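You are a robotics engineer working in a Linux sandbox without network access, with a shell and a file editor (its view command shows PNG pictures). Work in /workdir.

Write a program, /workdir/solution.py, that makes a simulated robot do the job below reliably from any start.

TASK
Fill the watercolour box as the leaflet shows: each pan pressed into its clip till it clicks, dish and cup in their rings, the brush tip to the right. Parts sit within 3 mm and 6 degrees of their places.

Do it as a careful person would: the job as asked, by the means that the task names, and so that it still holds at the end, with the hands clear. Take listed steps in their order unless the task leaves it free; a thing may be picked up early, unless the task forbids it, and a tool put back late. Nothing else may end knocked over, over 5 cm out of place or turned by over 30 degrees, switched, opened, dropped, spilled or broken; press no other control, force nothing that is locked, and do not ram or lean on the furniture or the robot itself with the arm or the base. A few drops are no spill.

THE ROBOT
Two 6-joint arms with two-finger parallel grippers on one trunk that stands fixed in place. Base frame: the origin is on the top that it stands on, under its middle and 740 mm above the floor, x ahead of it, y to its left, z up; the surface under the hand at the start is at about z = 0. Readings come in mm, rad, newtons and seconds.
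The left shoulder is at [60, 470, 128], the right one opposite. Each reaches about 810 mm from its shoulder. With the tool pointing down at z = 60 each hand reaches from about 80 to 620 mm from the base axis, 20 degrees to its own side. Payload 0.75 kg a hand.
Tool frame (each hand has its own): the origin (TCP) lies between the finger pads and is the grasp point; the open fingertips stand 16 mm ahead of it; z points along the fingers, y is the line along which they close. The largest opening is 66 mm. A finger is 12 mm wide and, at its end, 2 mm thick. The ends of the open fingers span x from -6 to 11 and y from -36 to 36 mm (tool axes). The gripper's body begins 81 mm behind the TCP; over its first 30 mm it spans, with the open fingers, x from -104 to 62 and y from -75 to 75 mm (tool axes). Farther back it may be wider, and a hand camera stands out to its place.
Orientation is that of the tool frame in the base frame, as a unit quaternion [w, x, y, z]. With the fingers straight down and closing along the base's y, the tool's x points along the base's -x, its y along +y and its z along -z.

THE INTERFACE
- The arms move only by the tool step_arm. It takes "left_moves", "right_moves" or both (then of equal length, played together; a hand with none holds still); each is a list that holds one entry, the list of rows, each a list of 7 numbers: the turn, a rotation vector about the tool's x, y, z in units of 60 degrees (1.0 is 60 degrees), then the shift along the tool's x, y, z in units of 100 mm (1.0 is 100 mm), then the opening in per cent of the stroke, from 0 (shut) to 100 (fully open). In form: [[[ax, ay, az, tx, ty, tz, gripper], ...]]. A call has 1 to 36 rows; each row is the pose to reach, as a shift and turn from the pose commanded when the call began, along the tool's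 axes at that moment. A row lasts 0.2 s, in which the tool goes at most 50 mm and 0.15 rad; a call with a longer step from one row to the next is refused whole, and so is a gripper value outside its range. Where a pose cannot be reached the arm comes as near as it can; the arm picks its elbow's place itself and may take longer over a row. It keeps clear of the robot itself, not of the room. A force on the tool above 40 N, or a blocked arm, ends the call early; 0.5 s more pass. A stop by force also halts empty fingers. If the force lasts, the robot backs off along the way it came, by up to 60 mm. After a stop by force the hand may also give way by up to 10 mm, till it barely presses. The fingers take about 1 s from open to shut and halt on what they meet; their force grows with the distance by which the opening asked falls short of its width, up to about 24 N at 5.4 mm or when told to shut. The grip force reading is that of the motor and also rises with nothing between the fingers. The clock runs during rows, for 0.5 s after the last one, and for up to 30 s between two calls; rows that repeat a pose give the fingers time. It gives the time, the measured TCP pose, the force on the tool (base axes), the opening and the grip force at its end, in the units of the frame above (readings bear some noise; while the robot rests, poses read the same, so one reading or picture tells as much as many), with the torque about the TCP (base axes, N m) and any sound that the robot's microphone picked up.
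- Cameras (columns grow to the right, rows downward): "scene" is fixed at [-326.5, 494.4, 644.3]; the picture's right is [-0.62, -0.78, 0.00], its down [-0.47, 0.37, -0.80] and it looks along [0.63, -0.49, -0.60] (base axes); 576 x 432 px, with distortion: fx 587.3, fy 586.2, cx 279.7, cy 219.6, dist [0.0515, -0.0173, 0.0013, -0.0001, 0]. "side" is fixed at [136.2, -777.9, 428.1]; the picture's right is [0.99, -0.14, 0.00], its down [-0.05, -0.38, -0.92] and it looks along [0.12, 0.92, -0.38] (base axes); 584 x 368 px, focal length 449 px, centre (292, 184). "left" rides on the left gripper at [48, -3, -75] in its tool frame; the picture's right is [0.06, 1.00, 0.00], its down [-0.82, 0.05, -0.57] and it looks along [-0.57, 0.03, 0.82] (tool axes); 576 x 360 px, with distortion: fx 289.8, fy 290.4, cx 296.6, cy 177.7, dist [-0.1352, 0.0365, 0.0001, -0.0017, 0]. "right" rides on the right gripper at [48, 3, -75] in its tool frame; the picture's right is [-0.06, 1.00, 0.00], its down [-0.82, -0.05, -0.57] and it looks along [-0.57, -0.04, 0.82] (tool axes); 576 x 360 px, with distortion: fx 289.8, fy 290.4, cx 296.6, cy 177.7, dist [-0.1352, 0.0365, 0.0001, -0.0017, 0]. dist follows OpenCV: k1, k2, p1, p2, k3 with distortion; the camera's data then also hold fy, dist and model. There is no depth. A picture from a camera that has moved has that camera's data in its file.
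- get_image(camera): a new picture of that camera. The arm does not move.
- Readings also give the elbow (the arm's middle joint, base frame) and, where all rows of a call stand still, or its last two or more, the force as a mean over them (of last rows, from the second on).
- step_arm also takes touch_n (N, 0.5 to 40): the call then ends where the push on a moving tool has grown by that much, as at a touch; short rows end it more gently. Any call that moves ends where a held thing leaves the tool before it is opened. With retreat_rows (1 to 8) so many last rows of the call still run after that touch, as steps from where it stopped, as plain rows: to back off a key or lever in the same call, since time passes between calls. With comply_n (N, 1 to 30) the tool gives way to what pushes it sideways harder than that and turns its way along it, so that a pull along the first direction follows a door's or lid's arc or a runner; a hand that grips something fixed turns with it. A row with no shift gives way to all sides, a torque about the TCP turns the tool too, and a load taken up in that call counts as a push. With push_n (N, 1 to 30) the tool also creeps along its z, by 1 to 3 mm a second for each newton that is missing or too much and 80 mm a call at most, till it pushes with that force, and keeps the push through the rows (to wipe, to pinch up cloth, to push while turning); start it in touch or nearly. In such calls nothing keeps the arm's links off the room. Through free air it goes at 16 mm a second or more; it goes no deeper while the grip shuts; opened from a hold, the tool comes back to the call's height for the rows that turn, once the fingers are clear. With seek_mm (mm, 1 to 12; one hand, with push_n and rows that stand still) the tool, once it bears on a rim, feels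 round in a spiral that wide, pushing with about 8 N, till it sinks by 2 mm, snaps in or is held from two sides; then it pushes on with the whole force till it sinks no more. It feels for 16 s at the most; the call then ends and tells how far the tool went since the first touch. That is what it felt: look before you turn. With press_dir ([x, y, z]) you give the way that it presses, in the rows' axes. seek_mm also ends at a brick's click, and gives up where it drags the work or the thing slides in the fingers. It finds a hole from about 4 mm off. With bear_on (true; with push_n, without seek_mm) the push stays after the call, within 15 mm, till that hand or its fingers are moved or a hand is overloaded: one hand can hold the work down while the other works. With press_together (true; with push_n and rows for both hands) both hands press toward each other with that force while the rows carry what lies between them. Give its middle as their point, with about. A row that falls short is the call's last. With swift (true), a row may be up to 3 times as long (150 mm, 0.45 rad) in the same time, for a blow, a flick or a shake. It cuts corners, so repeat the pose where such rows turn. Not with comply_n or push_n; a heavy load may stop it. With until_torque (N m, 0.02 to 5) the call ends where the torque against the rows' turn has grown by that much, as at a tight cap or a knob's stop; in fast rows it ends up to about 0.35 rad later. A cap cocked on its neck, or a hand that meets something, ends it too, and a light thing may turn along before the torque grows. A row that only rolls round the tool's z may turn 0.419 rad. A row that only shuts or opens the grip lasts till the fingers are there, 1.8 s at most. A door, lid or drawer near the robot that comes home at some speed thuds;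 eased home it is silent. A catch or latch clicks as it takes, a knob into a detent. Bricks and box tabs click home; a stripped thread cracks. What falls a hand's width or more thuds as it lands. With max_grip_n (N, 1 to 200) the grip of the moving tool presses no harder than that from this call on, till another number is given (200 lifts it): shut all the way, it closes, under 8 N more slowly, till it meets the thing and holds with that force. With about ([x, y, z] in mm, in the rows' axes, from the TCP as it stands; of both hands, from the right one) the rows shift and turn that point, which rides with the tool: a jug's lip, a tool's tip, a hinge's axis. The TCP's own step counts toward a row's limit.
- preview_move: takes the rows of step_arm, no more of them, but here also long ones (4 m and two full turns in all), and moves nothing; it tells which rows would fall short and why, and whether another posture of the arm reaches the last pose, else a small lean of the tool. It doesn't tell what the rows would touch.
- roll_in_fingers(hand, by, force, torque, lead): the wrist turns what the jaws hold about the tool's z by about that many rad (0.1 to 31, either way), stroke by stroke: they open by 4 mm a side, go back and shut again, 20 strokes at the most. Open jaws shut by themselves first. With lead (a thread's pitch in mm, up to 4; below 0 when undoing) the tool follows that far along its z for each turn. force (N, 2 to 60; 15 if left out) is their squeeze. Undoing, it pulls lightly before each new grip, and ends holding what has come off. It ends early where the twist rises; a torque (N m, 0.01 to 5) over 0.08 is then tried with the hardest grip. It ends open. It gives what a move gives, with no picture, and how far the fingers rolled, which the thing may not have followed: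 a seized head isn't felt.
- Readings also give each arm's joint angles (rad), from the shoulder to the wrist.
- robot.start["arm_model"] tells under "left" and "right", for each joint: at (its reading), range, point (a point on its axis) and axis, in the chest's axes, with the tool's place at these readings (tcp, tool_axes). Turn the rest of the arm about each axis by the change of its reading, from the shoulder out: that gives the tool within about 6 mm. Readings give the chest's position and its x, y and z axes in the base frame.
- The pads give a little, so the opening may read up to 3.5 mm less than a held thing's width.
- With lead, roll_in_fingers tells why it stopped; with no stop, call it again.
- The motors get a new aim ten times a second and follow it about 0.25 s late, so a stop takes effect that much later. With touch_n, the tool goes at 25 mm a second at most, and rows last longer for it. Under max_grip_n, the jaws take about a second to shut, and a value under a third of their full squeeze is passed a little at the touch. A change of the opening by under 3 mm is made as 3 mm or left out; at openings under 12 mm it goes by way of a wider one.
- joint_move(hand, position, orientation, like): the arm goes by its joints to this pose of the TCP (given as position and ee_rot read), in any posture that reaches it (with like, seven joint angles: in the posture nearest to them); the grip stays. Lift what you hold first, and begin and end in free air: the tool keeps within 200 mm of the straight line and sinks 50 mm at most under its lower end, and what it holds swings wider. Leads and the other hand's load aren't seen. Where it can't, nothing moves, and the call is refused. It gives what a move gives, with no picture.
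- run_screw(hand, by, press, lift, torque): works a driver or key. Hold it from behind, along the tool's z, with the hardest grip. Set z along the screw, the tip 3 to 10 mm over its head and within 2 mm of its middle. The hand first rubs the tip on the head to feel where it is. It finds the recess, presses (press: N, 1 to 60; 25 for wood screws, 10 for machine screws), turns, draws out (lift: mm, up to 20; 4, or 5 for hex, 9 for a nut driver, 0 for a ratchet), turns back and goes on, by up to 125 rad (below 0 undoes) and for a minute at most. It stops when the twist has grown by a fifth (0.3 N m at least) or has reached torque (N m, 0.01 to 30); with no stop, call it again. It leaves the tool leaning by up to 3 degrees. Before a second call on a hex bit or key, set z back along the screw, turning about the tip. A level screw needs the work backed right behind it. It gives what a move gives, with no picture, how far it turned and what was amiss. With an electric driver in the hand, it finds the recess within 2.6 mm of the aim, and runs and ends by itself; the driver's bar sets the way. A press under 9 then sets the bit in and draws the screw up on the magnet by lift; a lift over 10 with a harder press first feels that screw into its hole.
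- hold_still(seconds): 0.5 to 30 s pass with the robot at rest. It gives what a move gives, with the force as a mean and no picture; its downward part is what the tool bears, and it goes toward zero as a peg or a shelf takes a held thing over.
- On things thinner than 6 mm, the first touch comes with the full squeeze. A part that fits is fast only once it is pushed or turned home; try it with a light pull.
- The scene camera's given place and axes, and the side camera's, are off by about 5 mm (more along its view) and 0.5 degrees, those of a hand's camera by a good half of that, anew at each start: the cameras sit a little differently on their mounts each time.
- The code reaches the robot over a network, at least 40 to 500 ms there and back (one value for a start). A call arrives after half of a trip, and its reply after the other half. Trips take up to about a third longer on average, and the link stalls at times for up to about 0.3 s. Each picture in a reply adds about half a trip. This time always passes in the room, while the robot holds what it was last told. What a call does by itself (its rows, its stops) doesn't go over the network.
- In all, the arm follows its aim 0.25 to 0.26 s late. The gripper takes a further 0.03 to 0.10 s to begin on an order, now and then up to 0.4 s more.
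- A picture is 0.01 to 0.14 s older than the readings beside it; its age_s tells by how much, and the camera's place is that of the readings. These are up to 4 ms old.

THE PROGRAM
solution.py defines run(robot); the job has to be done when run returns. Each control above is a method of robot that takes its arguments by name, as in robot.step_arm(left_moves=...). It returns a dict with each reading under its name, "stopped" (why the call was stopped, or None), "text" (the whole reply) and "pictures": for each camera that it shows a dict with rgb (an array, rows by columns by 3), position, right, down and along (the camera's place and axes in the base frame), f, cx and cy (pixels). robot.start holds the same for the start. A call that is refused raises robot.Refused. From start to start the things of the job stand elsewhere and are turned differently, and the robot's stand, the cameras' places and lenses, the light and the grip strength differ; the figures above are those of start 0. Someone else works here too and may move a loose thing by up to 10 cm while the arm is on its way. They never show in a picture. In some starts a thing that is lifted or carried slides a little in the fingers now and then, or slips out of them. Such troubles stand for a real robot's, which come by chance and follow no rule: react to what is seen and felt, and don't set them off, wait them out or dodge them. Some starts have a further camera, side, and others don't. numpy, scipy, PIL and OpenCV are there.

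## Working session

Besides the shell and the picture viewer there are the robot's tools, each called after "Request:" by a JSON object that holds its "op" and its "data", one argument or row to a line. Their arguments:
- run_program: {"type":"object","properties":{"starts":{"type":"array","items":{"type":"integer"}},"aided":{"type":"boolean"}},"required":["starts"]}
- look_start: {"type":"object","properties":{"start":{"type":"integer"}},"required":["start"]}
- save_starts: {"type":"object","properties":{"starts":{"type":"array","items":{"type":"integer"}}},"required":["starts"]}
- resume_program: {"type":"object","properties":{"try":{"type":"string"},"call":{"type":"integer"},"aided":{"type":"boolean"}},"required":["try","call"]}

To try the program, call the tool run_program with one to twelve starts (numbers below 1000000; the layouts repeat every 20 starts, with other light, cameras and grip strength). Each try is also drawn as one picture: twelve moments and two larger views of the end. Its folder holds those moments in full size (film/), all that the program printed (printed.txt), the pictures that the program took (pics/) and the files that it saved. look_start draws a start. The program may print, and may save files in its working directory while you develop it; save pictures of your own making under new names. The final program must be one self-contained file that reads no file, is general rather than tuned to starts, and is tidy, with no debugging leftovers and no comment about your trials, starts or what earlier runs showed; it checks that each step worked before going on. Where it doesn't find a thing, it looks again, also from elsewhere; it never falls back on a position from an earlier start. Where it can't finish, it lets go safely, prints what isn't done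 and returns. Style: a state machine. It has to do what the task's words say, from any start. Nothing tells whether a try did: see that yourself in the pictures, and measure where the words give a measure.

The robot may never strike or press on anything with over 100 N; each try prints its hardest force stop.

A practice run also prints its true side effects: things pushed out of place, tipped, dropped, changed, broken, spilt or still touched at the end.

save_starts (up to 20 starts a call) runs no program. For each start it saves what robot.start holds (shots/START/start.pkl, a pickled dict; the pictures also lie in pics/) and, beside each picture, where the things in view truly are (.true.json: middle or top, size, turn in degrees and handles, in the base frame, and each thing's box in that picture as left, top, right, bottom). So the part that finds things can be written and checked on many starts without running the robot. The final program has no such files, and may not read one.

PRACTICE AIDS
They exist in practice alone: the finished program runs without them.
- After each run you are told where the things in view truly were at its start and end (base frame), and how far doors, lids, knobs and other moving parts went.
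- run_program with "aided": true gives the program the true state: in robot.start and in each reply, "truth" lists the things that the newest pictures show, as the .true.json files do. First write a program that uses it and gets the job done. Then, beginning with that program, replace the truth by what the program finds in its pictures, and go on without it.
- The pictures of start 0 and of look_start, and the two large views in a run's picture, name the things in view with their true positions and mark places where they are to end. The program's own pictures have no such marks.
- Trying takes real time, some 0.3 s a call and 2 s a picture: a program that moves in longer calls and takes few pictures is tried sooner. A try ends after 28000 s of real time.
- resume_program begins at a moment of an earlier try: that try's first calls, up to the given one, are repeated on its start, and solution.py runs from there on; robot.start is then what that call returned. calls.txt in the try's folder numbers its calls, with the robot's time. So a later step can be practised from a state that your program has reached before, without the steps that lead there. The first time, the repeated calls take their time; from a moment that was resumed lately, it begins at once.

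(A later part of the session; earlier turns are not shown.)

```bash
cd /workdir && wc -l src/* && cat src/a_core.py src/b_models.py
```

```text
  318 src/a_core.py
  129 src/b_models.py
  308 src/c_arm.py
  367 src/d_things.py
  265 src/e_plan.py
  528 src/f_job.py
 1915 total
"""Fill the watercolour box: ten pans, the dish, the cup and the brush.

Lengths are in mm, poses are 4 x 4 matrices in the base frame, and a twist is a
shift and a rotation vector. The hand cameras measure each thing against a model
of its edges; the box doubles as the target on which the arms are calibrated.
"""
import re
from collections import Counter, namedtuple
from contextlib import suppress
from copy import copy
from itertools import product

import cv2
import numpy as np
from scipy.optimize import linear_sum_assignment

X, Y, Z = np.eye(3)
DEG = np.pi / 180


# ---------------------------------------------------------------- geometry

def pose(rotation=np.eye(3), position=(0, 0, 0)):
    T = np.eye(4)
    T[:3, :3], T[:3, 3] = rotation, position
    return T


def shift(x, y, z):
    return pose(position=(x, y, z))


def turn(axis, angle):
    return pose(cv2.Rodrigues(np.asarray(axis, float) * angle)[0])


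def twist(x):
    return pose(cv2.Rodrigues(np.array(x[3:6], float))[0], x[:3])


def untwist(T):
    R = T[:3, :3]
    sine = np.array([R[2, 1] - R[1, 2], R[0, 2] - R[2, 0], R[1, 0] - R[0, 1]]) / 2
    angle = np.arctan2(np.linalg.norm(sine), (np.trace(R) - 1) / 2)
    vector = sine / np.sinc(angle / np.pi) if angle < 3 else cv2.Rodrigues(R.copy())[0].ravel()
    return np.r_[T[:3, 3], vector]


def inv(T):
    return pose(T[:3, :3].T, -T[:3, :3].T @ T[:3, 3])


def place(T, points):
    return np.asarray(points, float) @ T[:3, :3].T + T[:3, 3]


def adjoint(T):
    """Takes a twist in the frame T to the frame that T is given in."""
    R = T[:3, :3]
    return np.block([[R, np.cross(T[:3, 3], R.T).T], [np.zeros((3, 3)), R]])


def unit(v):
    return v / (np.linalg.norm(v, axis=-1, keepdims=True) + 1e-12)


def wrap(angle):
    return (angle + np.pi) % (2 * np.pi) - np.pi


def heading(v):
    return np.arctan2(v[1], v[0])


def between(a, b):
    return np.arccos(np.clip(unit(a) @ unit(b), -1, 1))


def nearest_rotation(M):
    u, _, vt = np.linalg.svd(M)
    return u @ np.diag([1, 1, np.linalg.det(u @ vt)]) @ vt


def from_quaternion(q):
    v = np.array(q[1:], float)
    return turn(unit(v), 2 * np.arctan2(np.linalg.norm(v), q[0]))[:3, :3]


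def to_quaternion(T):
    vector = untwist(T)[3:]
    half = np.linalg.norm(vector) / 2
    return [float(np.cos(half)), *map(float, unit(vector) * np.sin(half))]


def downward(position, yaw=0.0, lean=0.0):
    """The tool pointing down; its camera looks along yaw, and lean swings the tip that way."""
    return shift(*position) @ turn(Z, yaw) @ turn(Y, np.pi - lean)


def spread(mm, degrees):
    """The covariance of a twist from its standard deviations."""
    return np.diag(np.r_[np.ones(3) * mm, np.ones(3) * degrees * DEG] ** 2)


def turned(cov, T):
    """A twist's covariance in the axes of the frame T."""
    axes = adjoint(pose(T[:3, :3]))
    return axes.T @ cov @ axes


def grid(*axes):
    return np.array(list(product(*axes)), float)


def around(reach, step):
    return np.arange(-reach, reach + step / 2, step)


# ---------------------------------------------------------------- pictures

def camera_pose(picture):
    axes = np.array([picture['right'], picture['down'], picture['along']], float).T
    return pose(nearest_rotation(axes), picture['position'])


class View:
    """A picture with the pose of its camera and a mask of what must not be used in it."""

    def __init__(self, picture, T):
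        self.T = T
        self.rgb = cv2.GaussianBlur(np.asarray(picture['rgb'], np.float32), (0, 0), 0.6)
        self.focal = np.array([picture['f'], picture.get('fy', picture['f'])])
        self.centre = np.array([picture['cx'], picture['cy']])
        self.dist = np.array(picture.get('dist', np.zeros(5)), float)
        self.mask = np.zeros(self.rgb.shape[:2], np.uint8)
        self.white = max(np.percentile(self.rgb[:170].mean(2), 98), 60.0)

    @property
    def eye(self):
        return self.T[:3, 3]

    def project(self, points):
        """Pixels of points; those far outside the field of view stay outside the picture."""
        c = (np.asarray(points, float) - self.eye) @ self.T[:3, :3]
        depth = np.maximum(c[..., 2], np.hypot(c[..., 0], c[..., 1]) / 2.2 + 1e-9)
        x, y = c[..., 0] / depth, c[..., 1] / depth
        k1, k2, p1, p2, k3 = self.dist
        r2 = x * x + y * y
        gain = 1 + r2 * (k1 + r2 * (k2 + r2 * k3))
        u = x * gain + 2 * p1 * x * y + p2 * (r2 + 2 * x * x)
        v = y * gain + 2 * p2 * x * y + p1 * (r2 + 2 * y * y)
        return np.stack([u, v], -1) * self.focal + self.centre

    def flat(self, pixels):
        """Pixels as x / z and y / z in the camera's frame."""
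        seen = ((np.asarray(pixels, float) - self.centre) / self.focal).reshape(-1, 1, 2)
        return cv2.undistortPointsIter(seen, np.eye(3), self.dist, None, None, (3, 30, 1e-8))[:, 0]

    def rays(self, pixels):
        flat = self.flat(pixels)
        return unit(np.c_[flat, np.ones(len(flat))]) @ self.T[:3, :3].T

    def on_level(self, pixels, z):
        rays = self.rays(pixels)
        return self.eye + rays * ((z - self.eye[2]) / np.minimum(rays[:, 2], -0.05))[:, None]

    def sample(self, pixels, image=None, method=cv2.INTER_LINEAR):
        """Values at a table (rows, columns, 2) of pixels."""
        return cv2.remap(self.rgb if image is None else image, pixels.astype(np.float32), None,
                         method, borderMode=cv2.BORDER_REPLICATE)

    def usable(self, pixels, mask=None):
        mask = self.mask if mask is None else mask
        last = np.array(mask.shape[::-1]) - 3
        inner = np.clip(pixels, 2, last)
        index = np.rint(inner).astype(int)
        return (inner == pixels).all(-1) & (mask[index[..., 1], index[..., 0]] == 0)

    def covering(self, bodies, margin=3):
        """The view's mask with the outlines of convex bodies added."""
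        mask = self.mask.copy()
        for points in bodies:
            if ((points - self.eye) @ self.T[:3, 2]).min() > 1:
                hull = cv2.convexHull(np.rint(self.project(points)).astype(np.int32))
                cv2.fillConvexPoly(mask, hull, 1)
                cv2.polylines(mask, [hull], True, 1, 2 * margin)
        return mask

    def stained(self, points):
        """The view in black where it has the colour that most of these points have, else in white."""
        pixels = self.project(points)
        pixels = pixels[self.usable(pixels)]
        if len(pixels) < 30:
            return None
        off = np.log((self.rgb + 10) / (np.median(self.sample(pixels[None])[0], axis=0) + 10))
        shade = off.mean(2, keepdims=True)
        tint = np.linalg.norm(off - shade, axis=2, keepdims=True)
        view = copy(self)
        view.rgb, view.white = np.minimum(1, np.hypot(shade / 0.8, tint / 0.2)), 2.0
        return view


# ---------------------------------------------------------------- fitting edges

# Points on the edges of a model, the way that each edge runs, the way across it, and
# which side is the brighter: +1 the one that 'across' points to, -1 the other, 0 unknown.
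Edges = namedtuple('Edges', 'points along across bright')
# A fitted pose, the covariance of its twist, the share of the edges in view that lie
# where they should, and the number of those.
Fit = namedtuple('Fit', 'T cov score count')


def line(a, b, across, bright, pitch=2.0):
    a, b = np.asarray(a, float), np.asarray(b, float)
    count = max(2, int(np.linalg.norm(b - a) / pitch) + 1)
    ones = np.ones((count, 1))
    return Edges(np.linspace(a, b, count), ones * unit(b - a), ones * across, ones[:, 0] * bright)


def circle(centre, radius, bright, count=48):
    angles = np.arange(count) * 2 * np.pi / count
    out = np.c_[np.cos(angles), np.sin(angles), np.zeros(count)]
    return Edges(np.asarray(centre) + radius * out, np.cross(Z, out), out, np.full(count, float(bright)))


def join(parts):
    return Edges(*map(np.concatenate, zip(*parts)))


def only(edges, keep):
    return Edges(*(field[keep] for field in edges))


def drawn(view, model, T, mask):
    """The model's edges in view, their pixels, and the pixel normals toward the bright side."""
    edges = model(place(inv(T), view.eye))
    pixels = view.project(place(T, edges.points))
    keep = view.usable(pixels, mask)
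    edges, pixels = only(edges, keep), pixels[keep]
    along = unit(view.project(place(T, edges.points + 0.3 * edges.along)) - pixels)
    normals = along[:, ::-1] * [1, -1]
    across = view.project(place(T, edges.points + 0.3 * edges.across)) - pixels
    side = np.where((across * normals).sum(1) < 0, -1, 1) * np.where(edges.bright < 0, -1, 1)
    return edges, pixels, normals * side[:, None]


def find_edges(view, edges, pixels, normals, reach, mask):
    """Along each normal: the offset of the likeliest edge, its weight and its sense."""
    steps = np.arange(-reach - 1, reach + 1.01, 0.5)
    spots = pixels[:, None] + steps[:, None] * normals[:, None]
    profile = view.sample(spots, method=cv2.INTER_CUBIC)
    slope = profile[:, 2:] - profile[:, :-2]
    pale = profile.min(2)
    sense = np.where(pale[:, 2:] < pale[:, :-2], -1.0, 1.0)
    strength = np.sqrt((slope ** 2).mean(2)) / view.white
    strength *= np.where(edges.bright[:, None] == 0, 1, sense)
    before, middle, after = strength[:, :-2], strength[:, 1:-1], strength[:, 2:]
    steps = steps[2:-2]
    merit = middle / (abs(middle) + 0.06) * np.exp(-0.5 * (steps / reach) ** 2)
    merit *= (middle >= before) & (middle > after) & (middle > 0.014)
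    merit *= view.usable(spots[:, 2:-2], mask)
    best = np.arange(len(pixels)), merit.argmax(1)
    bend = np.minimum(before[best] - 2 * middle[best] + after[best], -1e-9)
    offset = steps[best[1]] + np.clip(0.25 * (before[best] - after[best]) / bend, -0.5, 0.5)
    weight = (merit[best] > 0) * middle[best] / (abs(middle[best]) + 0.04)
    return offset, weight, sense[:, 1:-1][best]


def fit(view, model, prior, cov, reaches=(6, 4, 3, 2, 2), mask=None, start=None):
    """Fits a model's pose to the picture, with a Gaussian prior on its twist.

    Blur and glare move each edge toward its dark side; that is fitted along with the pose.
    """
    known = np.zeros((7, 7))
    known[:6, :6], known[6, 6] = np.linalg.inv(cov), 4.0
    state = np.r_[np.zeros(6) if start is None else untwist(inv(prior) @ start), 0.0]
    nudges = np.r_[np.full(3, 0.05), np.full(3, 0.001)]
    for reach in reaches:
        T = prior @ twist(state)
        edges, pixels, normals = drawn(view, model, T, mask)
        if len(pixels) < 12:
            return Fit(prior, cov, 0.0, 0)
        offset, weight, sense = find_edges(view, edges, pixels, normals, reach, mask)
        nudged = [prior @ twist(state[:6] + d) for d in np.diag(nudges)]
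        J = np.array([((view.project(place(N, edges.points)) - pixels) * normals).sum(1)
                      for N in nudged]).T / nudges
        J = np.c_[J, -sense]
        offset += sense * state[6]
        step = np.zeros(7)
        for scale in (reach, reach / 2, reach / 4, reach / 4):
            weighted = J.T * (weight / (1 + ((offset - J @ step) / scale) ** 2))
            information = weighted @ J + known
            step = np.linalg.solve(information, weighted @ offset - known @ state)
        state += step
    good = (weight > 0) & (abs(offset - J @ step) < 0.8)
    return Fit(prior @ twist(state), np.linalg.inv(information)[:6, :6], good.mean(), int(good.sum()))


def contrasts(view, model, T, twists, blur, mask=None):
    """For each of the poses T @ twist, how much contrast the model's edges meet there."""
    edges, _, normals = drawn(view, model, T, mask)
    if len(normals) < 12:
        return np.zeros(len(twists))
    every = slice(None, None, len(normals) // 300 + 1)
    edges, normals = only(edges, every), normals[every]
    grey = cv2.GaussianBlur(view.rgb.min(2), (0, 0), blur) * (blur / view.white)
    slopes = np.dstack(np.gradient(grey)[::-1])
    poses = np.array([T @ twist(x) for x in twists])
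    pixels = view.project(edges.points @ poses[:, :3, :3].transpose(0, 2, 1) + poses[:, None, :3, 3])
    contrast = (view.sample(pixels, slopes) * normals).sum(2)
    contrast = np.where(edges.bright == 0, abs(contrast), contrast)
    return (np.tanh(contrast / 0.08) * view.usable(pixels, mask)).sum(1)


def sweep(views, model, T, twists, blur=1.5, mask=None):
    """Of the poses T @ twist, the one whose edges meet the most contrast in all views."""
    total = sum(contrasts(view, model, T, twists, blur, mask) for view in views)
    return T @ twist(twists[total.argmax()]) if total.any() else T


# ---------------------------------------------------------------- the gripper

# 'The tip' is the frame with the tool's axes midway between the ends of the fingers.
TIP = shift(3, 0, 16)
FULL_OPENING = 66.0


def finger_edges(opening):
    parts = []
    for side in (1, -1):
        y = side * opening / 2
        parts += [line((5.4, y + side * 2.8, -2), (13.1, y + side * 19, -40), X, 1, 1.5),
                  line((3.5, y, 0), (-3.5, y, 0), -side * Y, 1, 0.7),
                  line((-5.7, y + side * 0.2, -2), (-18.9, y + side * 3.8, -40), -side * Y, 1, 1.5)]
    return join(parts)


def finger_bodies(opening, length):
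    """The corners of both fingers, from their ends to that far back."""
    corners = [(5, 0, 0), (5, 2, 0), (-5, 0, 0), (-5, 2, 0)]
    corners += [(x, y, -length) for x in (5 + 0.2 * length, -5 - 0.35 * length)
                for y in (0.05 * length, 2 + 0.43 * length)]
    return [(np.array(corners) + [0, opening / 2, 0]) * [1, side, 1] for side in (1, -1)]


def gripper_shadow(opening):
    """The convex parts of the gripper that its own camera sees."""
    rack = grid((-20, 30), (opening / 2 + 4, opening / 2 + 60), (-70, -66))
    rack[rack[:, 0] < 0, 2] += 30
    return finger_bodies(opening, 70) + [rack, rack * [1, -1, 1]]


# ---------------------------------------------------------------- the box

# The box's frame lies on the table under its middle; the rings are toward -y, on the right.
BOARD_TOP, FLOOR, RAIL, RIM = 12.0, 16.1, 19.9, 20.7
BOX_HALF = np.array([78.0, 108.0])
ROWS, COLUMNS = (44.0, -12.0), (82.0, 56.0, 30.0, 4.0, -22.0)
DISH_RING, CUP_RING = (42.1, -72.6), (-18.0, -72.6)
HOLDERS = ((-55.5, 0.0), (-55.5, 60.0))

# The box as blocks, each by its middle and half its size: floor, rim, clips, rings and brush holders.
BOX_BLOCKS = [((0, 0, 0), (*BOX_HALF, FLOOR))]
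BOX_BLOCKS += [((x * 76.5, y * 106.5, 0), (*np.where((x, y), 1.5, BOX_HALF), RIM))
               for x, y in ((1, 0), (-1, 0), (0, 1), (0, -1))]
BOX_BLOCKS += [((x, 30, 0), (19, 68, RIM)) for x in ROWS]
BOX_BLOCKS += [((*DISH_RING, 0), (28, 28, RIM)), ((*CUP_RING, 0), (20, 20, RIM))]
BOX_BLOCKS += [((x, y, 22), (8, 3, 7)) for x, y in HOLDERS]


def box_walls():
    """The top edges of the box's walls, and the height of the foot of those that show there."""
    walls = []
    for inset, facing, foot in ((0, 1, np.nan), (3, -1, FLOOR)):
        x, y = BOX_HALF - inset
        for s in (1, -1):
            walls += [(line((s * x, -100, RIM), (s * x, 100, RIM), s * facing * X, 1, 2.5), foot),
                      (line((-70, s * y, RIM), (70, s * y, RIM), s * facing * Y, 1, 2.5), foot)]
    plain = []
    for x, s in product(ROWS, (1, -1)):
        plain.append(line((x + s * 18.6, -34, RAIL), (x + s * 18.6, 94, RAIL), s * X, 1, 3))
        for y in COLUMNS:
            plain.append(line((x + s * 15.6, y - 6, RAIL), (x + s * 15.6, y + 6, RAIL), -s * X, 1, 3))
        for y in 95 - 26 * np.arange(6) + s * 2.85:
            plain.append(line((x - 11, y, RAIL - 0.2), (x + 11, y, RAIL - 0.2), s * Y, 1, 2))
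    for centre, radius in ((DISH_RING, 25.9), (CUP_RING, 17.9)):
        inner = circle((*centre, RIM + 0.2), radius, 1, 40)
        plain += [inner._replace(across=-inner.across), circle((*centre, RIM + 0.2), radius + 1.8, 1, 40)]
    walls += [(edges, np.nan) for edges in plain]
    return join(e for e, _ in walls), np.concatenate([np.full(len(e.points), z) for e, z in walls])


BOX_WALLS, BOX_FEET = box_walls()


def box_edges(eye):
    """A wall turned away shows its top edge; the black rim, seen from inside, its foot."""
    facing = ((eye - BOX_WALLS.points) * BOX_WALLS.across).sum(1) > 0
    points = BOX_WALLS.points.copy()
    points[facing, 2] = BOX_FEET[facing]
    return only(BOX_WALLS._replace(points=points), ~np.isnan(points[:, 2]))


def rim_edges(eye):
    edges = box_edges(eye)
    return only(edges, (abs(edges.points[:, :2]) > BOX_HALF - 3.5).any(1) & (
        (edges.points * edges.across).sum(1) < 0))


def box_guesses(view, near, count=3):
    """Where, seen from above, a bright field of the box's size has a dark border."""
    pitch, half = 3.0, 110
    steps = np.arange(-half, half + 1) * pitch
    plan = grid(steps, steps, [RAIL]).reshape(len(steps), len(steps), 3)
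    inward = (BOX_HALF - 3 - abs(plan[half - 45:half + 46, half - 45:half + 46, :2])).min(2)
    template = ((inward > 1) & (inward < 13)) * 1.0 - ((inward < -1) & (inward > -13))
    template = (template - template[template != 0].mean() * abs(template)).astype(np.float32)
    found = []
    for yaw in np.arange(-40, 41, 4) * DEG:
        frame = shift(*near[:2], 0) @ turn(Z, yaw)
        pixels = view.project(place(frame, plan))
        bright = np.tanh((view.sample(pixels).min(2) / view.white - 0.55) / 0.12)
        match = cv2.filter2D((bright * view.usable(pixels)).astype(np.float32), -1, template,
                             borderType=cv2.BORDER_CONSTANT)
        i, j = np.unravel_index(match.argmax(), match.shape)
        found.append((match.max(), frame @ shift(steps[i], steps[j], 0)))
    return [T for _, T in sorted(found, key=lambda item: -item[0])[:count]]


# ---------------------------------------------------------------- the board and the leaflet

BOARD_HALF = np.array([140.0, 350.0])
# The leaflet's frame is at the middle of its foot; it leans back, toward +x.
LEAFLET_HALF, LEAFLET_LEAN = np.array([210.0, 152.0]), 29.5 * DEG


def board_edges(eye):
    x, y = BOARD_HALF
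    return join(edges for s in (1, -1) for edges in (
        line((s * x, -y, BOARD_TOP), (s * x, y, BOARD_TOP), s * X, 1, 6),
        line((-x, s * y, BOARD_TOP), (x, s * y, BOARD_TOP), s * Y, 1, 6)))


def leaflet_edges(eye):
    foot, slope = LEAFLET_HALF[0] * Y, turn(Y, LEAFLET_LEAN)[:3, 2]
    sides = [line(s * foot, s * foot + 150 * slope, -s * Y, 1, 4) for s in (1, -1)]
    return join(sides + [line(-foot, foot, X, 1, 4)])
```

```bash
cd /workdir && cat src/d_things.py
```

```text
# ---------------------------------------------------------------- the things

# A thing's frame is at its middle, with z up as it sits in the box and x along its length.
PAN_HALF = np.array([15.0, 9.5, 6.0])
PAINT = np.array([13.75, 8.27, 6.0])
CORNERS = grid((-1, 1), (-1, 1), (-1, 1))
FERRULE, BUTT = -29.7, 76.5


def pan_lines():
    axes, outline = np.eye(3), []
    for k, first, second in product(range(3), (1, -1), (1, -1)):
        faces = np.array([first * axes[(k + 1) % 3], second * axes[(k + 2) % 3]])
        out, run = faces.sum(0), axes[k] * (PAN_HALF[k] - 1.2)
        middle = np.clip(out * PAN_HALF, (-14.75, -9.27, -5.0), (14.75, 9.27, 5.9))  # rounded edges
        outline.append((faces, line(middle - run, middle + run, out, -1, 1.0)))
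    paint = []
    for k, side in product((0, 1), (1, -1)):
        middle, run = (side * axes[k] + Z) * PAINT, axes[1 - k] * (PAINT[1 - k] - 1.2)
        paint.append(line(middle - run, middle + run, side * axes[k], 1, 1.0))
    return outline, join(paint)


PAN_OUTLINE, PAINT_OUTLINE = pan_lines()


def pan_edges(eye):
    """The outline, and within it the paint or the creases around the bottom."""
    parts = []
    for faces, edges in PAN_OUTLINE:
        facing = (faces @ eye - abs(faces) @ PAN_HALF) / np.linalg.norm(eye)
        if (facing > 0).sum() == 1:
            parts.append(edges)
        elif facing.min() > 0.2 and faces[:, 2].min() < 0:
            parts.append(edges._replace(bright=0 * edges.bright))
    return join(parts + [PAINT_OUTLINE] * int(unit(eye - PAINT * Z)[2] > 0.2))


def round_outline(eye, radius, half, bright):
    parts = []
    for end in (1, -1):
        ring = circle(end * half * Z, radius, bright, 90)
        outline = (ring.across @ eye > radius) != (end * eye[2] > half)
        parts.append(only(ring._replace(across=ring.across + end * Z), outline))
    off_axis = np.hypot(*eye[:2])
    for side in (1, -1) if off_axis > radius else ():
        out = turn(Z, heading(eye) + side * np.arccos(radius / off_axis))[:3, 0]
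        parts.append(line(radius * out - (half - 1) * Z, radius * out + (half - 1) * Z, out, bright, 1.5))
    return parts


def dish_edges(eye):
    mouth = [circle(7.7 * Z, 21.6, 1, 70)] * int(unit(eye)[2] > 0.3)
    return join(round_outline(eye, 24.3, 7.7, -1) + mouth)


CUP_MOUTH, CUP_LIP = circle(16.8 * Z, 15.4, 1, 90), circle(16.8 * Z, 16.4, 1, 90)


def cup_edges(eye, lip=CUP_MOUTH):
    """The copper mirrors the table where it is seen at a glance, so there only the lip counts."""
    outline, facing = join(round_outline(eye, 16.4, 16.8, 1)), unit(eye - 17 * Z)[2]
    if facing < 0.2:
        return outline
    wall = only(outline, (outline.points[:, 2] < 14) & (facing < 0.8))
    return join([lip, wall])


def cup_outer_edges(eye):
    return cup_edges(eye, CUP_LIP._replace(bright=0 * CUP_LIP.bright))


def brush_edges(eye):
    side = unit(np.cross(X, eye))
    near = np.cross(side, X)
    parts = [line(FERRULE * X + 4.4 * near - 2 * side, FERRULE * X + 4.4 * near + 2 * side, -X, 1, 0.4),
             line(BUTT * X - 1.5 * side, BUTT * X + 1.5 * side, X, 1, 0.4)]
    outline = ((-73, 1.8, -62, 4.2), (-61, 4.3, -54, 4.3), (-28, 4.8, 61, 4.8), (63, 4.6, 75, 2.95))
    for (a, first, b, last), s in product(outline, (1, -1)):
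        parts.append(line(a * X + s * first * side, b * X + s * last * side, s * side, 1, 1.5))
    return join(parts)


def round_hull(radius, half):
    return np.concatenate([circle(z * Z, radius, 0, 16).points for z in (half, -half)])


# half: half its size; hull: points on its outside; models, on_white: its edges, and those over the box;
# spins: the turns about z that leave it as it was; rests: the ways in which it can lie;
# depths: how far above its middle the fingers may end while it is put in the box, best first;
# beyond: how far past its middle they reach to set it down elsewhere.
Kind = namedtuple('Kind', 'name half hull models on_white spins rests depths beyond')
UPRIGHT, OVER = np.eye(4), turn(X, np.pi)
ROUND_SPINS = [turn(Z, angle) for angle in np.arange(0, 360, 15) * DEG]
ROUND_RESTS = [UPRIGHT, OVER] + [spin @ turn(Y, np.pi / 2) for spin in ROUND_SPINS[::3]]
PAN_RESTS = [UPRIGHT, OVER] + [rest for s in (1, -1) for rest in (
    turn(X, s * np.pi / 2), turn(Z, np.pi / 2) @ turn(Y, s * np.pi / 2))]
BRUSH_HULL = grid(around(76, 9.5), (-5, 5), (-5, 5))
PAN = Kind('pan', PAN_HALF, CORNERS * PAN_HALF, [pan_edges], pan_edges,
           ROUND_SPINS[::12], PAN_RESTS, (0.8,), -1.0)
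DISH = Kind('dish', np.array([24.5, 24.5, 8.0]), round_hull(24.5, 8), [dish_edges], dish_edges,
            ROUND_SPINS, ROUND_RESTS, (0.3,), 3.0)
CUP = Kind('cup', np.array([16.5, 16.5, 17.0]), round_hull(16.5, 17), [cup_edges, cup_outer_edges], lambda eye: CUP_LIP,
           ROUND_SPINS, ROUND_RESTS, (2.0, 8.0), 5.0)
BRUSH = Kind('brush', np.array([76.5, 5.0, 5.0]), BRUSH_HULL, [brush_edges], brush_edges,
             [UPRIGHT], [UPRIGHT], (-5.0, -3.5), 2.0)

# The leaflet's order: the far row of pans from the left, the near row, dish, cup and brush.
COLOURS = {'yellow': (230, 206, 28), 'orange': (231, 119, 22), 'red': (211, 36, 30),
           'pink': (228, 126, 156), 'violet': (120, 52, 142), 'blue': (48, 71, 175),
           'teal': (29, 160, 155), 'green': (53, 140, 38), 'brown': (130, 66, 30), 'black': (42, 37, 34)}
HOMES = {name: (PAN, shift(x, y, FLOOR + 6)) for name, (x, y) in zip(COLOURS, product(ROWS, COLUMNS))}
HOMES.update(dish=(DISH, shift(*DISH_RING, FLOOR + 8)), cup=(CUP, shift(*CUP_RING, FLOOR + 17)),
             brush=(BRUSH, shift(HOLDERS[0][0], 19.0, 27.0) @ turn(Z, np.pi / 2)))


class Thing:
    """A thing as it was seen: its pose, how well it fitted, how good that sight was, its paint,
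    and whether nothing but a white outline showed."""

    def __init__(self, kind, T, score, quality, paint, blank):
        self.kind, self.T, self.score, self.quality = kind, T, score, quality
        self.paint, self.blank = paint, blank
        self.side_views = None

    @property
    def middle(self):
        return self.T[:3, 3]

    @property
    def known(self):
        return self.kind is not PAN or self.paint is not None

    @property
    def hull(self):
        return place(self.T, self.kind.hull)

    def is_at(self, point):
        """Whether a point lies within its footprint."""
        return (abs(place(inv(self.T), (*point[:2], self.middle[2]))) < self.kind.half + 4).all()


# ---------------------------------------------------------------- finding the things

LYING, TILTED = spread(np.array([6, 6, 0.8]), np.array([1.5, 1.5, 12])), spread(5, 12)
DISC = np.concatenate([circle((0, 0, 0), r, 0, int(30 * r)).points for r in (0.2, 0.4, 0.6, 0.78)])
Patch = namedtuple('Patch', 'look pixel length width yaw')
COLOURED, ANY_LOOK = ('vivid', 'hole'), ('vivid', 'hole', 'white')


def vividness(rgb):
    return 1 - (rgb.min(-1) + 10) / (rgb.max(-1) + 10)


def patches(view):
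    """The compact patches that stand out as white, as vivid or as a hole in white."""
    found = []
    for look, image, levels in (('vivid', vividness(view.rgb), np.arange(0.72, 0.3, -0.06)),
                                ('white', view.rgb.min(2), np.arange(60, 250, 10))):
        for level in levels:
            shown = ((image > level) & (view.mask == 0)).astype(np.uint8)
            contours, tree = cv2.findContours(shown, cv2.RETR_CCOMP, cv2.CHAIN_APPROX_SIMPLE)
            for index, contour in enumerate(contours):
                area, hull, hole = cv2.contourArea(contour), cv2.convexHull(contour), tree[0, index, 3] >= 0
                if area < 100 or area < 0.8 * cv2.contourArea(hull) or (hole and look == 'vivid'):
                    continue
                flat = view.on_level(hull[:, 0], 22.0)[:, :2].astype(np.float32)
                middle, size, angle = cv2.minAreaRect(flat)
                patch = Patch('hole' if hole else look, view.project((*middle, 22.0)), max(size), min(size),
                              (angle + 90 * (size[1] > size[0])) * DEG)
                if not any(other.look == patch.look and np.hypot(*(other.pixel - patch.pixel)) < 3
                           and abs(other.width / patch.width - 1) < 0.2 for other in found):
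                    found.append(patch)
    return found


def resting(view, table, kind, patch, rotation, spot=(0, 0, 0), lift=0.0):
    """The pose of a thing that lies on whatever is under it, with a spot of it on a patch."""
    T = turn(Z, patch.yaw) @ rotation
    spot, height = place(T, spot), lift - place(T, kind.hull)[:, 2].min()
    ground = table.ground(view.on_level([patch.pixel], BOARD_TOP + height + spot[2])[0] - spot)
    return shift(*(view.on_level([patch.pixel], ground + height + spot[2])[0] - spot)) @ T


def guesses(view, table, patch):
    """What a patch may be: for each kind that has its size, the poses to try."""
    def sized(shortest, longest, narrowest, widest):
        return shortest < patch.length < longest and narrowest < patch.width < widest

    def lying(kind):
        return kind, [resting(view, table, kind, patch, rest) for rest in kind.rests]

    if patch.look != 'white' and sized(17, 37, 7, 23):
        rests = [UPRIGHT] + PAN_RESTS[2::2] * int(patch.width < 14)
        yield PAN, [resting(view, table, PAN, patch, rest, PAINT * Z) for rest in rests]
    if patch.look == 'white' and sized(18, 44, 9, 34):
        yield lying(PAN)
    if patch.look == 'white' and sized(43, 70, 15, 62):
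        yield lying(DISH)
    if patch.look == 'vivid' and sized(28, 68, 26, 52):
        yield lying(CUP)
    if patch.look == 'vivid' and sized(55, 125, 6, 17):
        spots = (FERRULE + patch.length / 2, BUTT - patch.length / 2)
        yield BRUSH, [resting(view, table, BRUSH, patch, spin, x * X, lift)
                      for spin, x, lift in product(ROUND_SPINS[::12], spots, (0, 6))]


def merit(found):
    """The edges that were found, less those that are missing."""
    return found.count * (2 - 1 / max(found.score, 0.1))


def settled(kind, T, noise):
    """The pose without a tilt that is too small to be real; the cup's outline hardly tells its tilt."""
    k, noise = abs(T[2, :3]).argmax(), max(noise, 18 * DEG * (kind is CUP))
    up = T[:3, k] * np.sign(T[2, k])
    tilt = between(up, Z)
    return T if tilt > noise else pose(turn(unit(np.cross(up, Z)), tilt)[:3, :3] @ T[:3, :3], T[:3, 3])


def end_seen(view, kind, T):
    """How clearly a thing's top (up to 1) or its bottom (down to -1) shows, and the colours there."""
    height = place(inv(T), view.eye)[2]
    pixels = view.project(place(T, (DISC + np.sign(height) * Z) * kind.half))
    usable = view.usable(pixels)
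    if abs(height) < kind.half[2] or usable.mean() < 0.5:
        return 0.0, None
    narrowest = min(cv2.minAreaRect(pixels.astype(np.float32))[1])
    return np.sign(height) * np.clip((narrowest - 5) / 4, 0, 1), view.sample(pixels[None, usable])[0]


def painted(view, T, colours):
    """Above 0 where the end of a pan that has these colours is darker than its rim, tinted or a pale pink."""
    ends = PAINT_OUTLINE.points * [1, 1, np.sign(place(inv(T), view.eye)[2])]
    across = view.sample(view.project(place(T, ends[:, None] + np.arange(-1, 2, 0.5)[:, None]
                                            * PAINT_OUTLINE.across[:, None])))
    middle, rim = np.median(colours, axis=0) + 1, across[np.arange(len(across)), across.min(2).argmax(1)] + 1
    red, green, blue = tint = middle / np.percentile(rim, 75, axis=0)
    return max((0.8 - min(middle / np.median(rim, axis=0))) / 0.05, (0.67 - min(tint) / max(tint)) / 0.05,
               (min(red, blue) - green - 0.01) / 0.008)


def hollow(colours):
    """Above 0 where the end of the cup is uneven, or as red as copper mirrored in copper."""
    reddest = np.percentile((colours[:, 1] + 2) / (colours[:, 0] + 2), 10)
    darkest, brightest = np.percentile(colours[:, 0] + 1, (5, 90))
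    return max(0.35 - reddest, (0.6 - darkest / brightest) / 2) / 0.07


def right_way_up(view, kind, T):
    """From -1 to 1, whether the end in view looks as it should: painted or hollow on top, else plain."""
    clear, colours = end_seen(view, kind, T)
    if colours is None or kind not in (PAN, CUP):
        return 0.0
    return clear * np.clip(painted(view, T, colours) if kind is PAN else hollow(colours), -1, 1)


def pale(view, kind, T):
    """Whether a thing's body shows as white."""
    colours = view.sample(view.project(place(T, grid(*[around(0.6, 0.3)] * 3) * kind.half))[None])[0]
    return np.percentile(colours.min(1), 90) > 0.5 * view.white and np.median(vividness(colours)) < 0.3


def fit_kind(view, kind, T, cov, reaches):
    return max((fit(view, model, T, cov, reaches) for model in kind.models), key=merit)


def leaning(view, kind, T):
    """The poses in which a thing that seems to lie flat may lean on something instead."""
    heights, sight = place(T, kind.hull)[:, 2], unit(view.eye - T[:3, 3])
    top = shift(*T[:2, 3], heights.max())
    yaw = heading(T[:3, abs(T[2, :2]).argmin()])
    for way, rise in product(np.arange(0, 360, 45) * DEG + yaw, (5.5, 15)):
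        tilted = top @ turn(turn(Z, way)[:3, 0], np.arctan(rise / kind.half[0])) @ inv(top) @ T
        yield shift(*sight * (heights.min() - place(tilted, kind.hull)[:, 2].min()) / sight[2]) @ tilted


def explain(view, table, kind, poses, least=0.68):
    """The thing that fits the picture best from these poses, or None. Only a step can tilt it."""
    def rating(found):
        return merit(found) + 6 * found.T[2, 2] + 100 * min(0.1, right_way_up(view, kind, found.T))

    distance = np.linalg.norm(poses[0][:3, 3] - view.eye)
    reaches = (min(12, int(1500 / distance)), 4, 3, 2, 2)
    best = max((fit_kind(view, kind, T, turned(LYING, T), reaches) for T in poses), key=rating)
    uneven = table.uneven(kind, best.T[:3, 3])
    if uneven and 0.3 < best.score < 0.88:
        tilted = max((fit_kind(view, kind, T, TILTED, (5,) + reaches[1:]) for T in leaning(view, kind, best.T)),
                     key=rating)
        if tilted.score > max(0.8, best.score + 0.1) and settled(kind, tilted.T, 0) is tilted.T:
            best = tilted
    whole = len(kind.models[0](place(inv(best.T), view.eye)).points)
    T = settled(kind, best.T, 7 * DEG if uneven else np.pi)
    clear, colours = end_seen(view, kind, T)
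    blank = min(clear, right_way_up(view, kind, T)) < 0.3 if kind is PAN else kind is DISH and T[2, 2] < 0.8
    if best.score < least or best.count < (0.55 if blank else 0.35) * whole or blank and not pale(view, kind, T):
        return None
    paint = np.median(colours, axis=0) if kind is PAN and not blank and T[2, 2] > 0.65 else None
    telling = 1 if kind is BRUSH else 0.3 + 0.7 * abs(clear)
    return Thing(kind, T, best.score, telling * merit(best) / whole / distance, paint, blank)


def triangulated(table, thing, views):
    """A thing's pose from several views, which tell its height better than one does."""
    sway = 0.3 if thing.kind is CUP else 3
    T, cov = thing.T, turned(spread(4, np.array([sway, sway, 6])), thing.T)
    for view in views:
        found = fit_kind(view, thing.kind, T, cov, (8, 5, 3, 2, 2))
        if found.score < 0.7:
            return thing.T
        T, cov = found.T, found.cov + spread(0.3, 0.2)
    return settled(thing.kind, T, 4 * DEG if table.uneven(thing.kind, T[:3, 3]) else np.pi)


def found_again(view, table, thing):
    """A thing near the pose that it had before, or None."""
    shifts = grid(around(12, 1.5), around(12, 1.5), (0,), (0,), (0,), around(8, 4) * DEG)
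    T = sweep([view], thing.kind.models[0], thing.T, shifts @ adjoint(pose(thing.T[:3, :3])), 2.0)
    poses = [T, T @ OVER] if right_way_up(view, thing.kind, T) < -0.6 else [T]
    again = explain(view, table, thing.kind, poses, 0.55)
    if again is not None:
        again.quality = max(1.15 * again.quality, thing.quality * (again.score > 0.8))
    return again


def find_things(view, table, kinds, settled_things=(), inside=()):
    """The loose things in a view, besides those already made out; in the box only by the looks named."""
    found = list(settled_things)
    for patch in sorted(patches(view), key=lambda patch: patch.look == 'white'):
        point = view.on_level([patch.pixel], 22.0)[0]
        sure = [thing for thing in found if thing in settled_things or thing.score > 0.9 < thing.T[2, 2]]
        if (table.open_to_search(point, view.eye) and (patch.look in inside or not table.in_box(point))
                and not any(thing.is_at(point) for thing in sure)):
            things = [explain(view, table, kind, poses)
                      for kind, poses in guesses(view, table, patch) if kind in kinds]
            found += [thing for thing in things if thing and table.has_room_for(thing, view.eye)]
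    return sifted(found)


def sifted(things):
    """Of things that were seen in the same place, the one that was seen best."""
    kept = []
    for thing in sorted(things, key=lambda thing: -thing.quality * (1 + thing.known)):
        same = [other for other in kept if other.is_at(thing.middle) or thing.is_at(other.middle)
                or other.kind is thing.kind is not PAN]
        if not same:
            kept.append(thing)
    return kept


def name_colours(paints):
    """Which colour each paint is, under the light that explains them all best."""
    casts = np.exp(grid(around(0.2, 0.1), [0], around(0.2, 0.1)))
    shades, sheens = grid(around(0.24, 0.08), (0, 12, 25, 45)).T[..., None]
    lit = np.exp(shades[..., None]) * (np.array(list(COLOURS.values())) + sheens[..., None])
    seen = np.log(np.array(paints) + 40.0)
    best = np.inf, None, None
    for level, cast in product(np.exp(around(0.8, 0.1)), casts):
        misses = ((seen[:, None, None] - np.log(np.minimum(level * cast * lit, 255) + 40)) ** 2).sum(3)
        costs = (misses + 0.5 * shades ** 2 + 2e-5 * sheens ** 2).min(1)
        rows, columns = linear_sum_assignment(costs)
        total = costs[rows, columns].sum() + 0.3 * (np.log(cast) ** 2).sum() + 0.02 * np.log(level) ** 2
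        if total < best[0]:
            best = total, costs, zip(rows, columns)
    return {list(COLOURS)[column]: row for row, column in best[2] if best[1][row, column] < 0.25}
```

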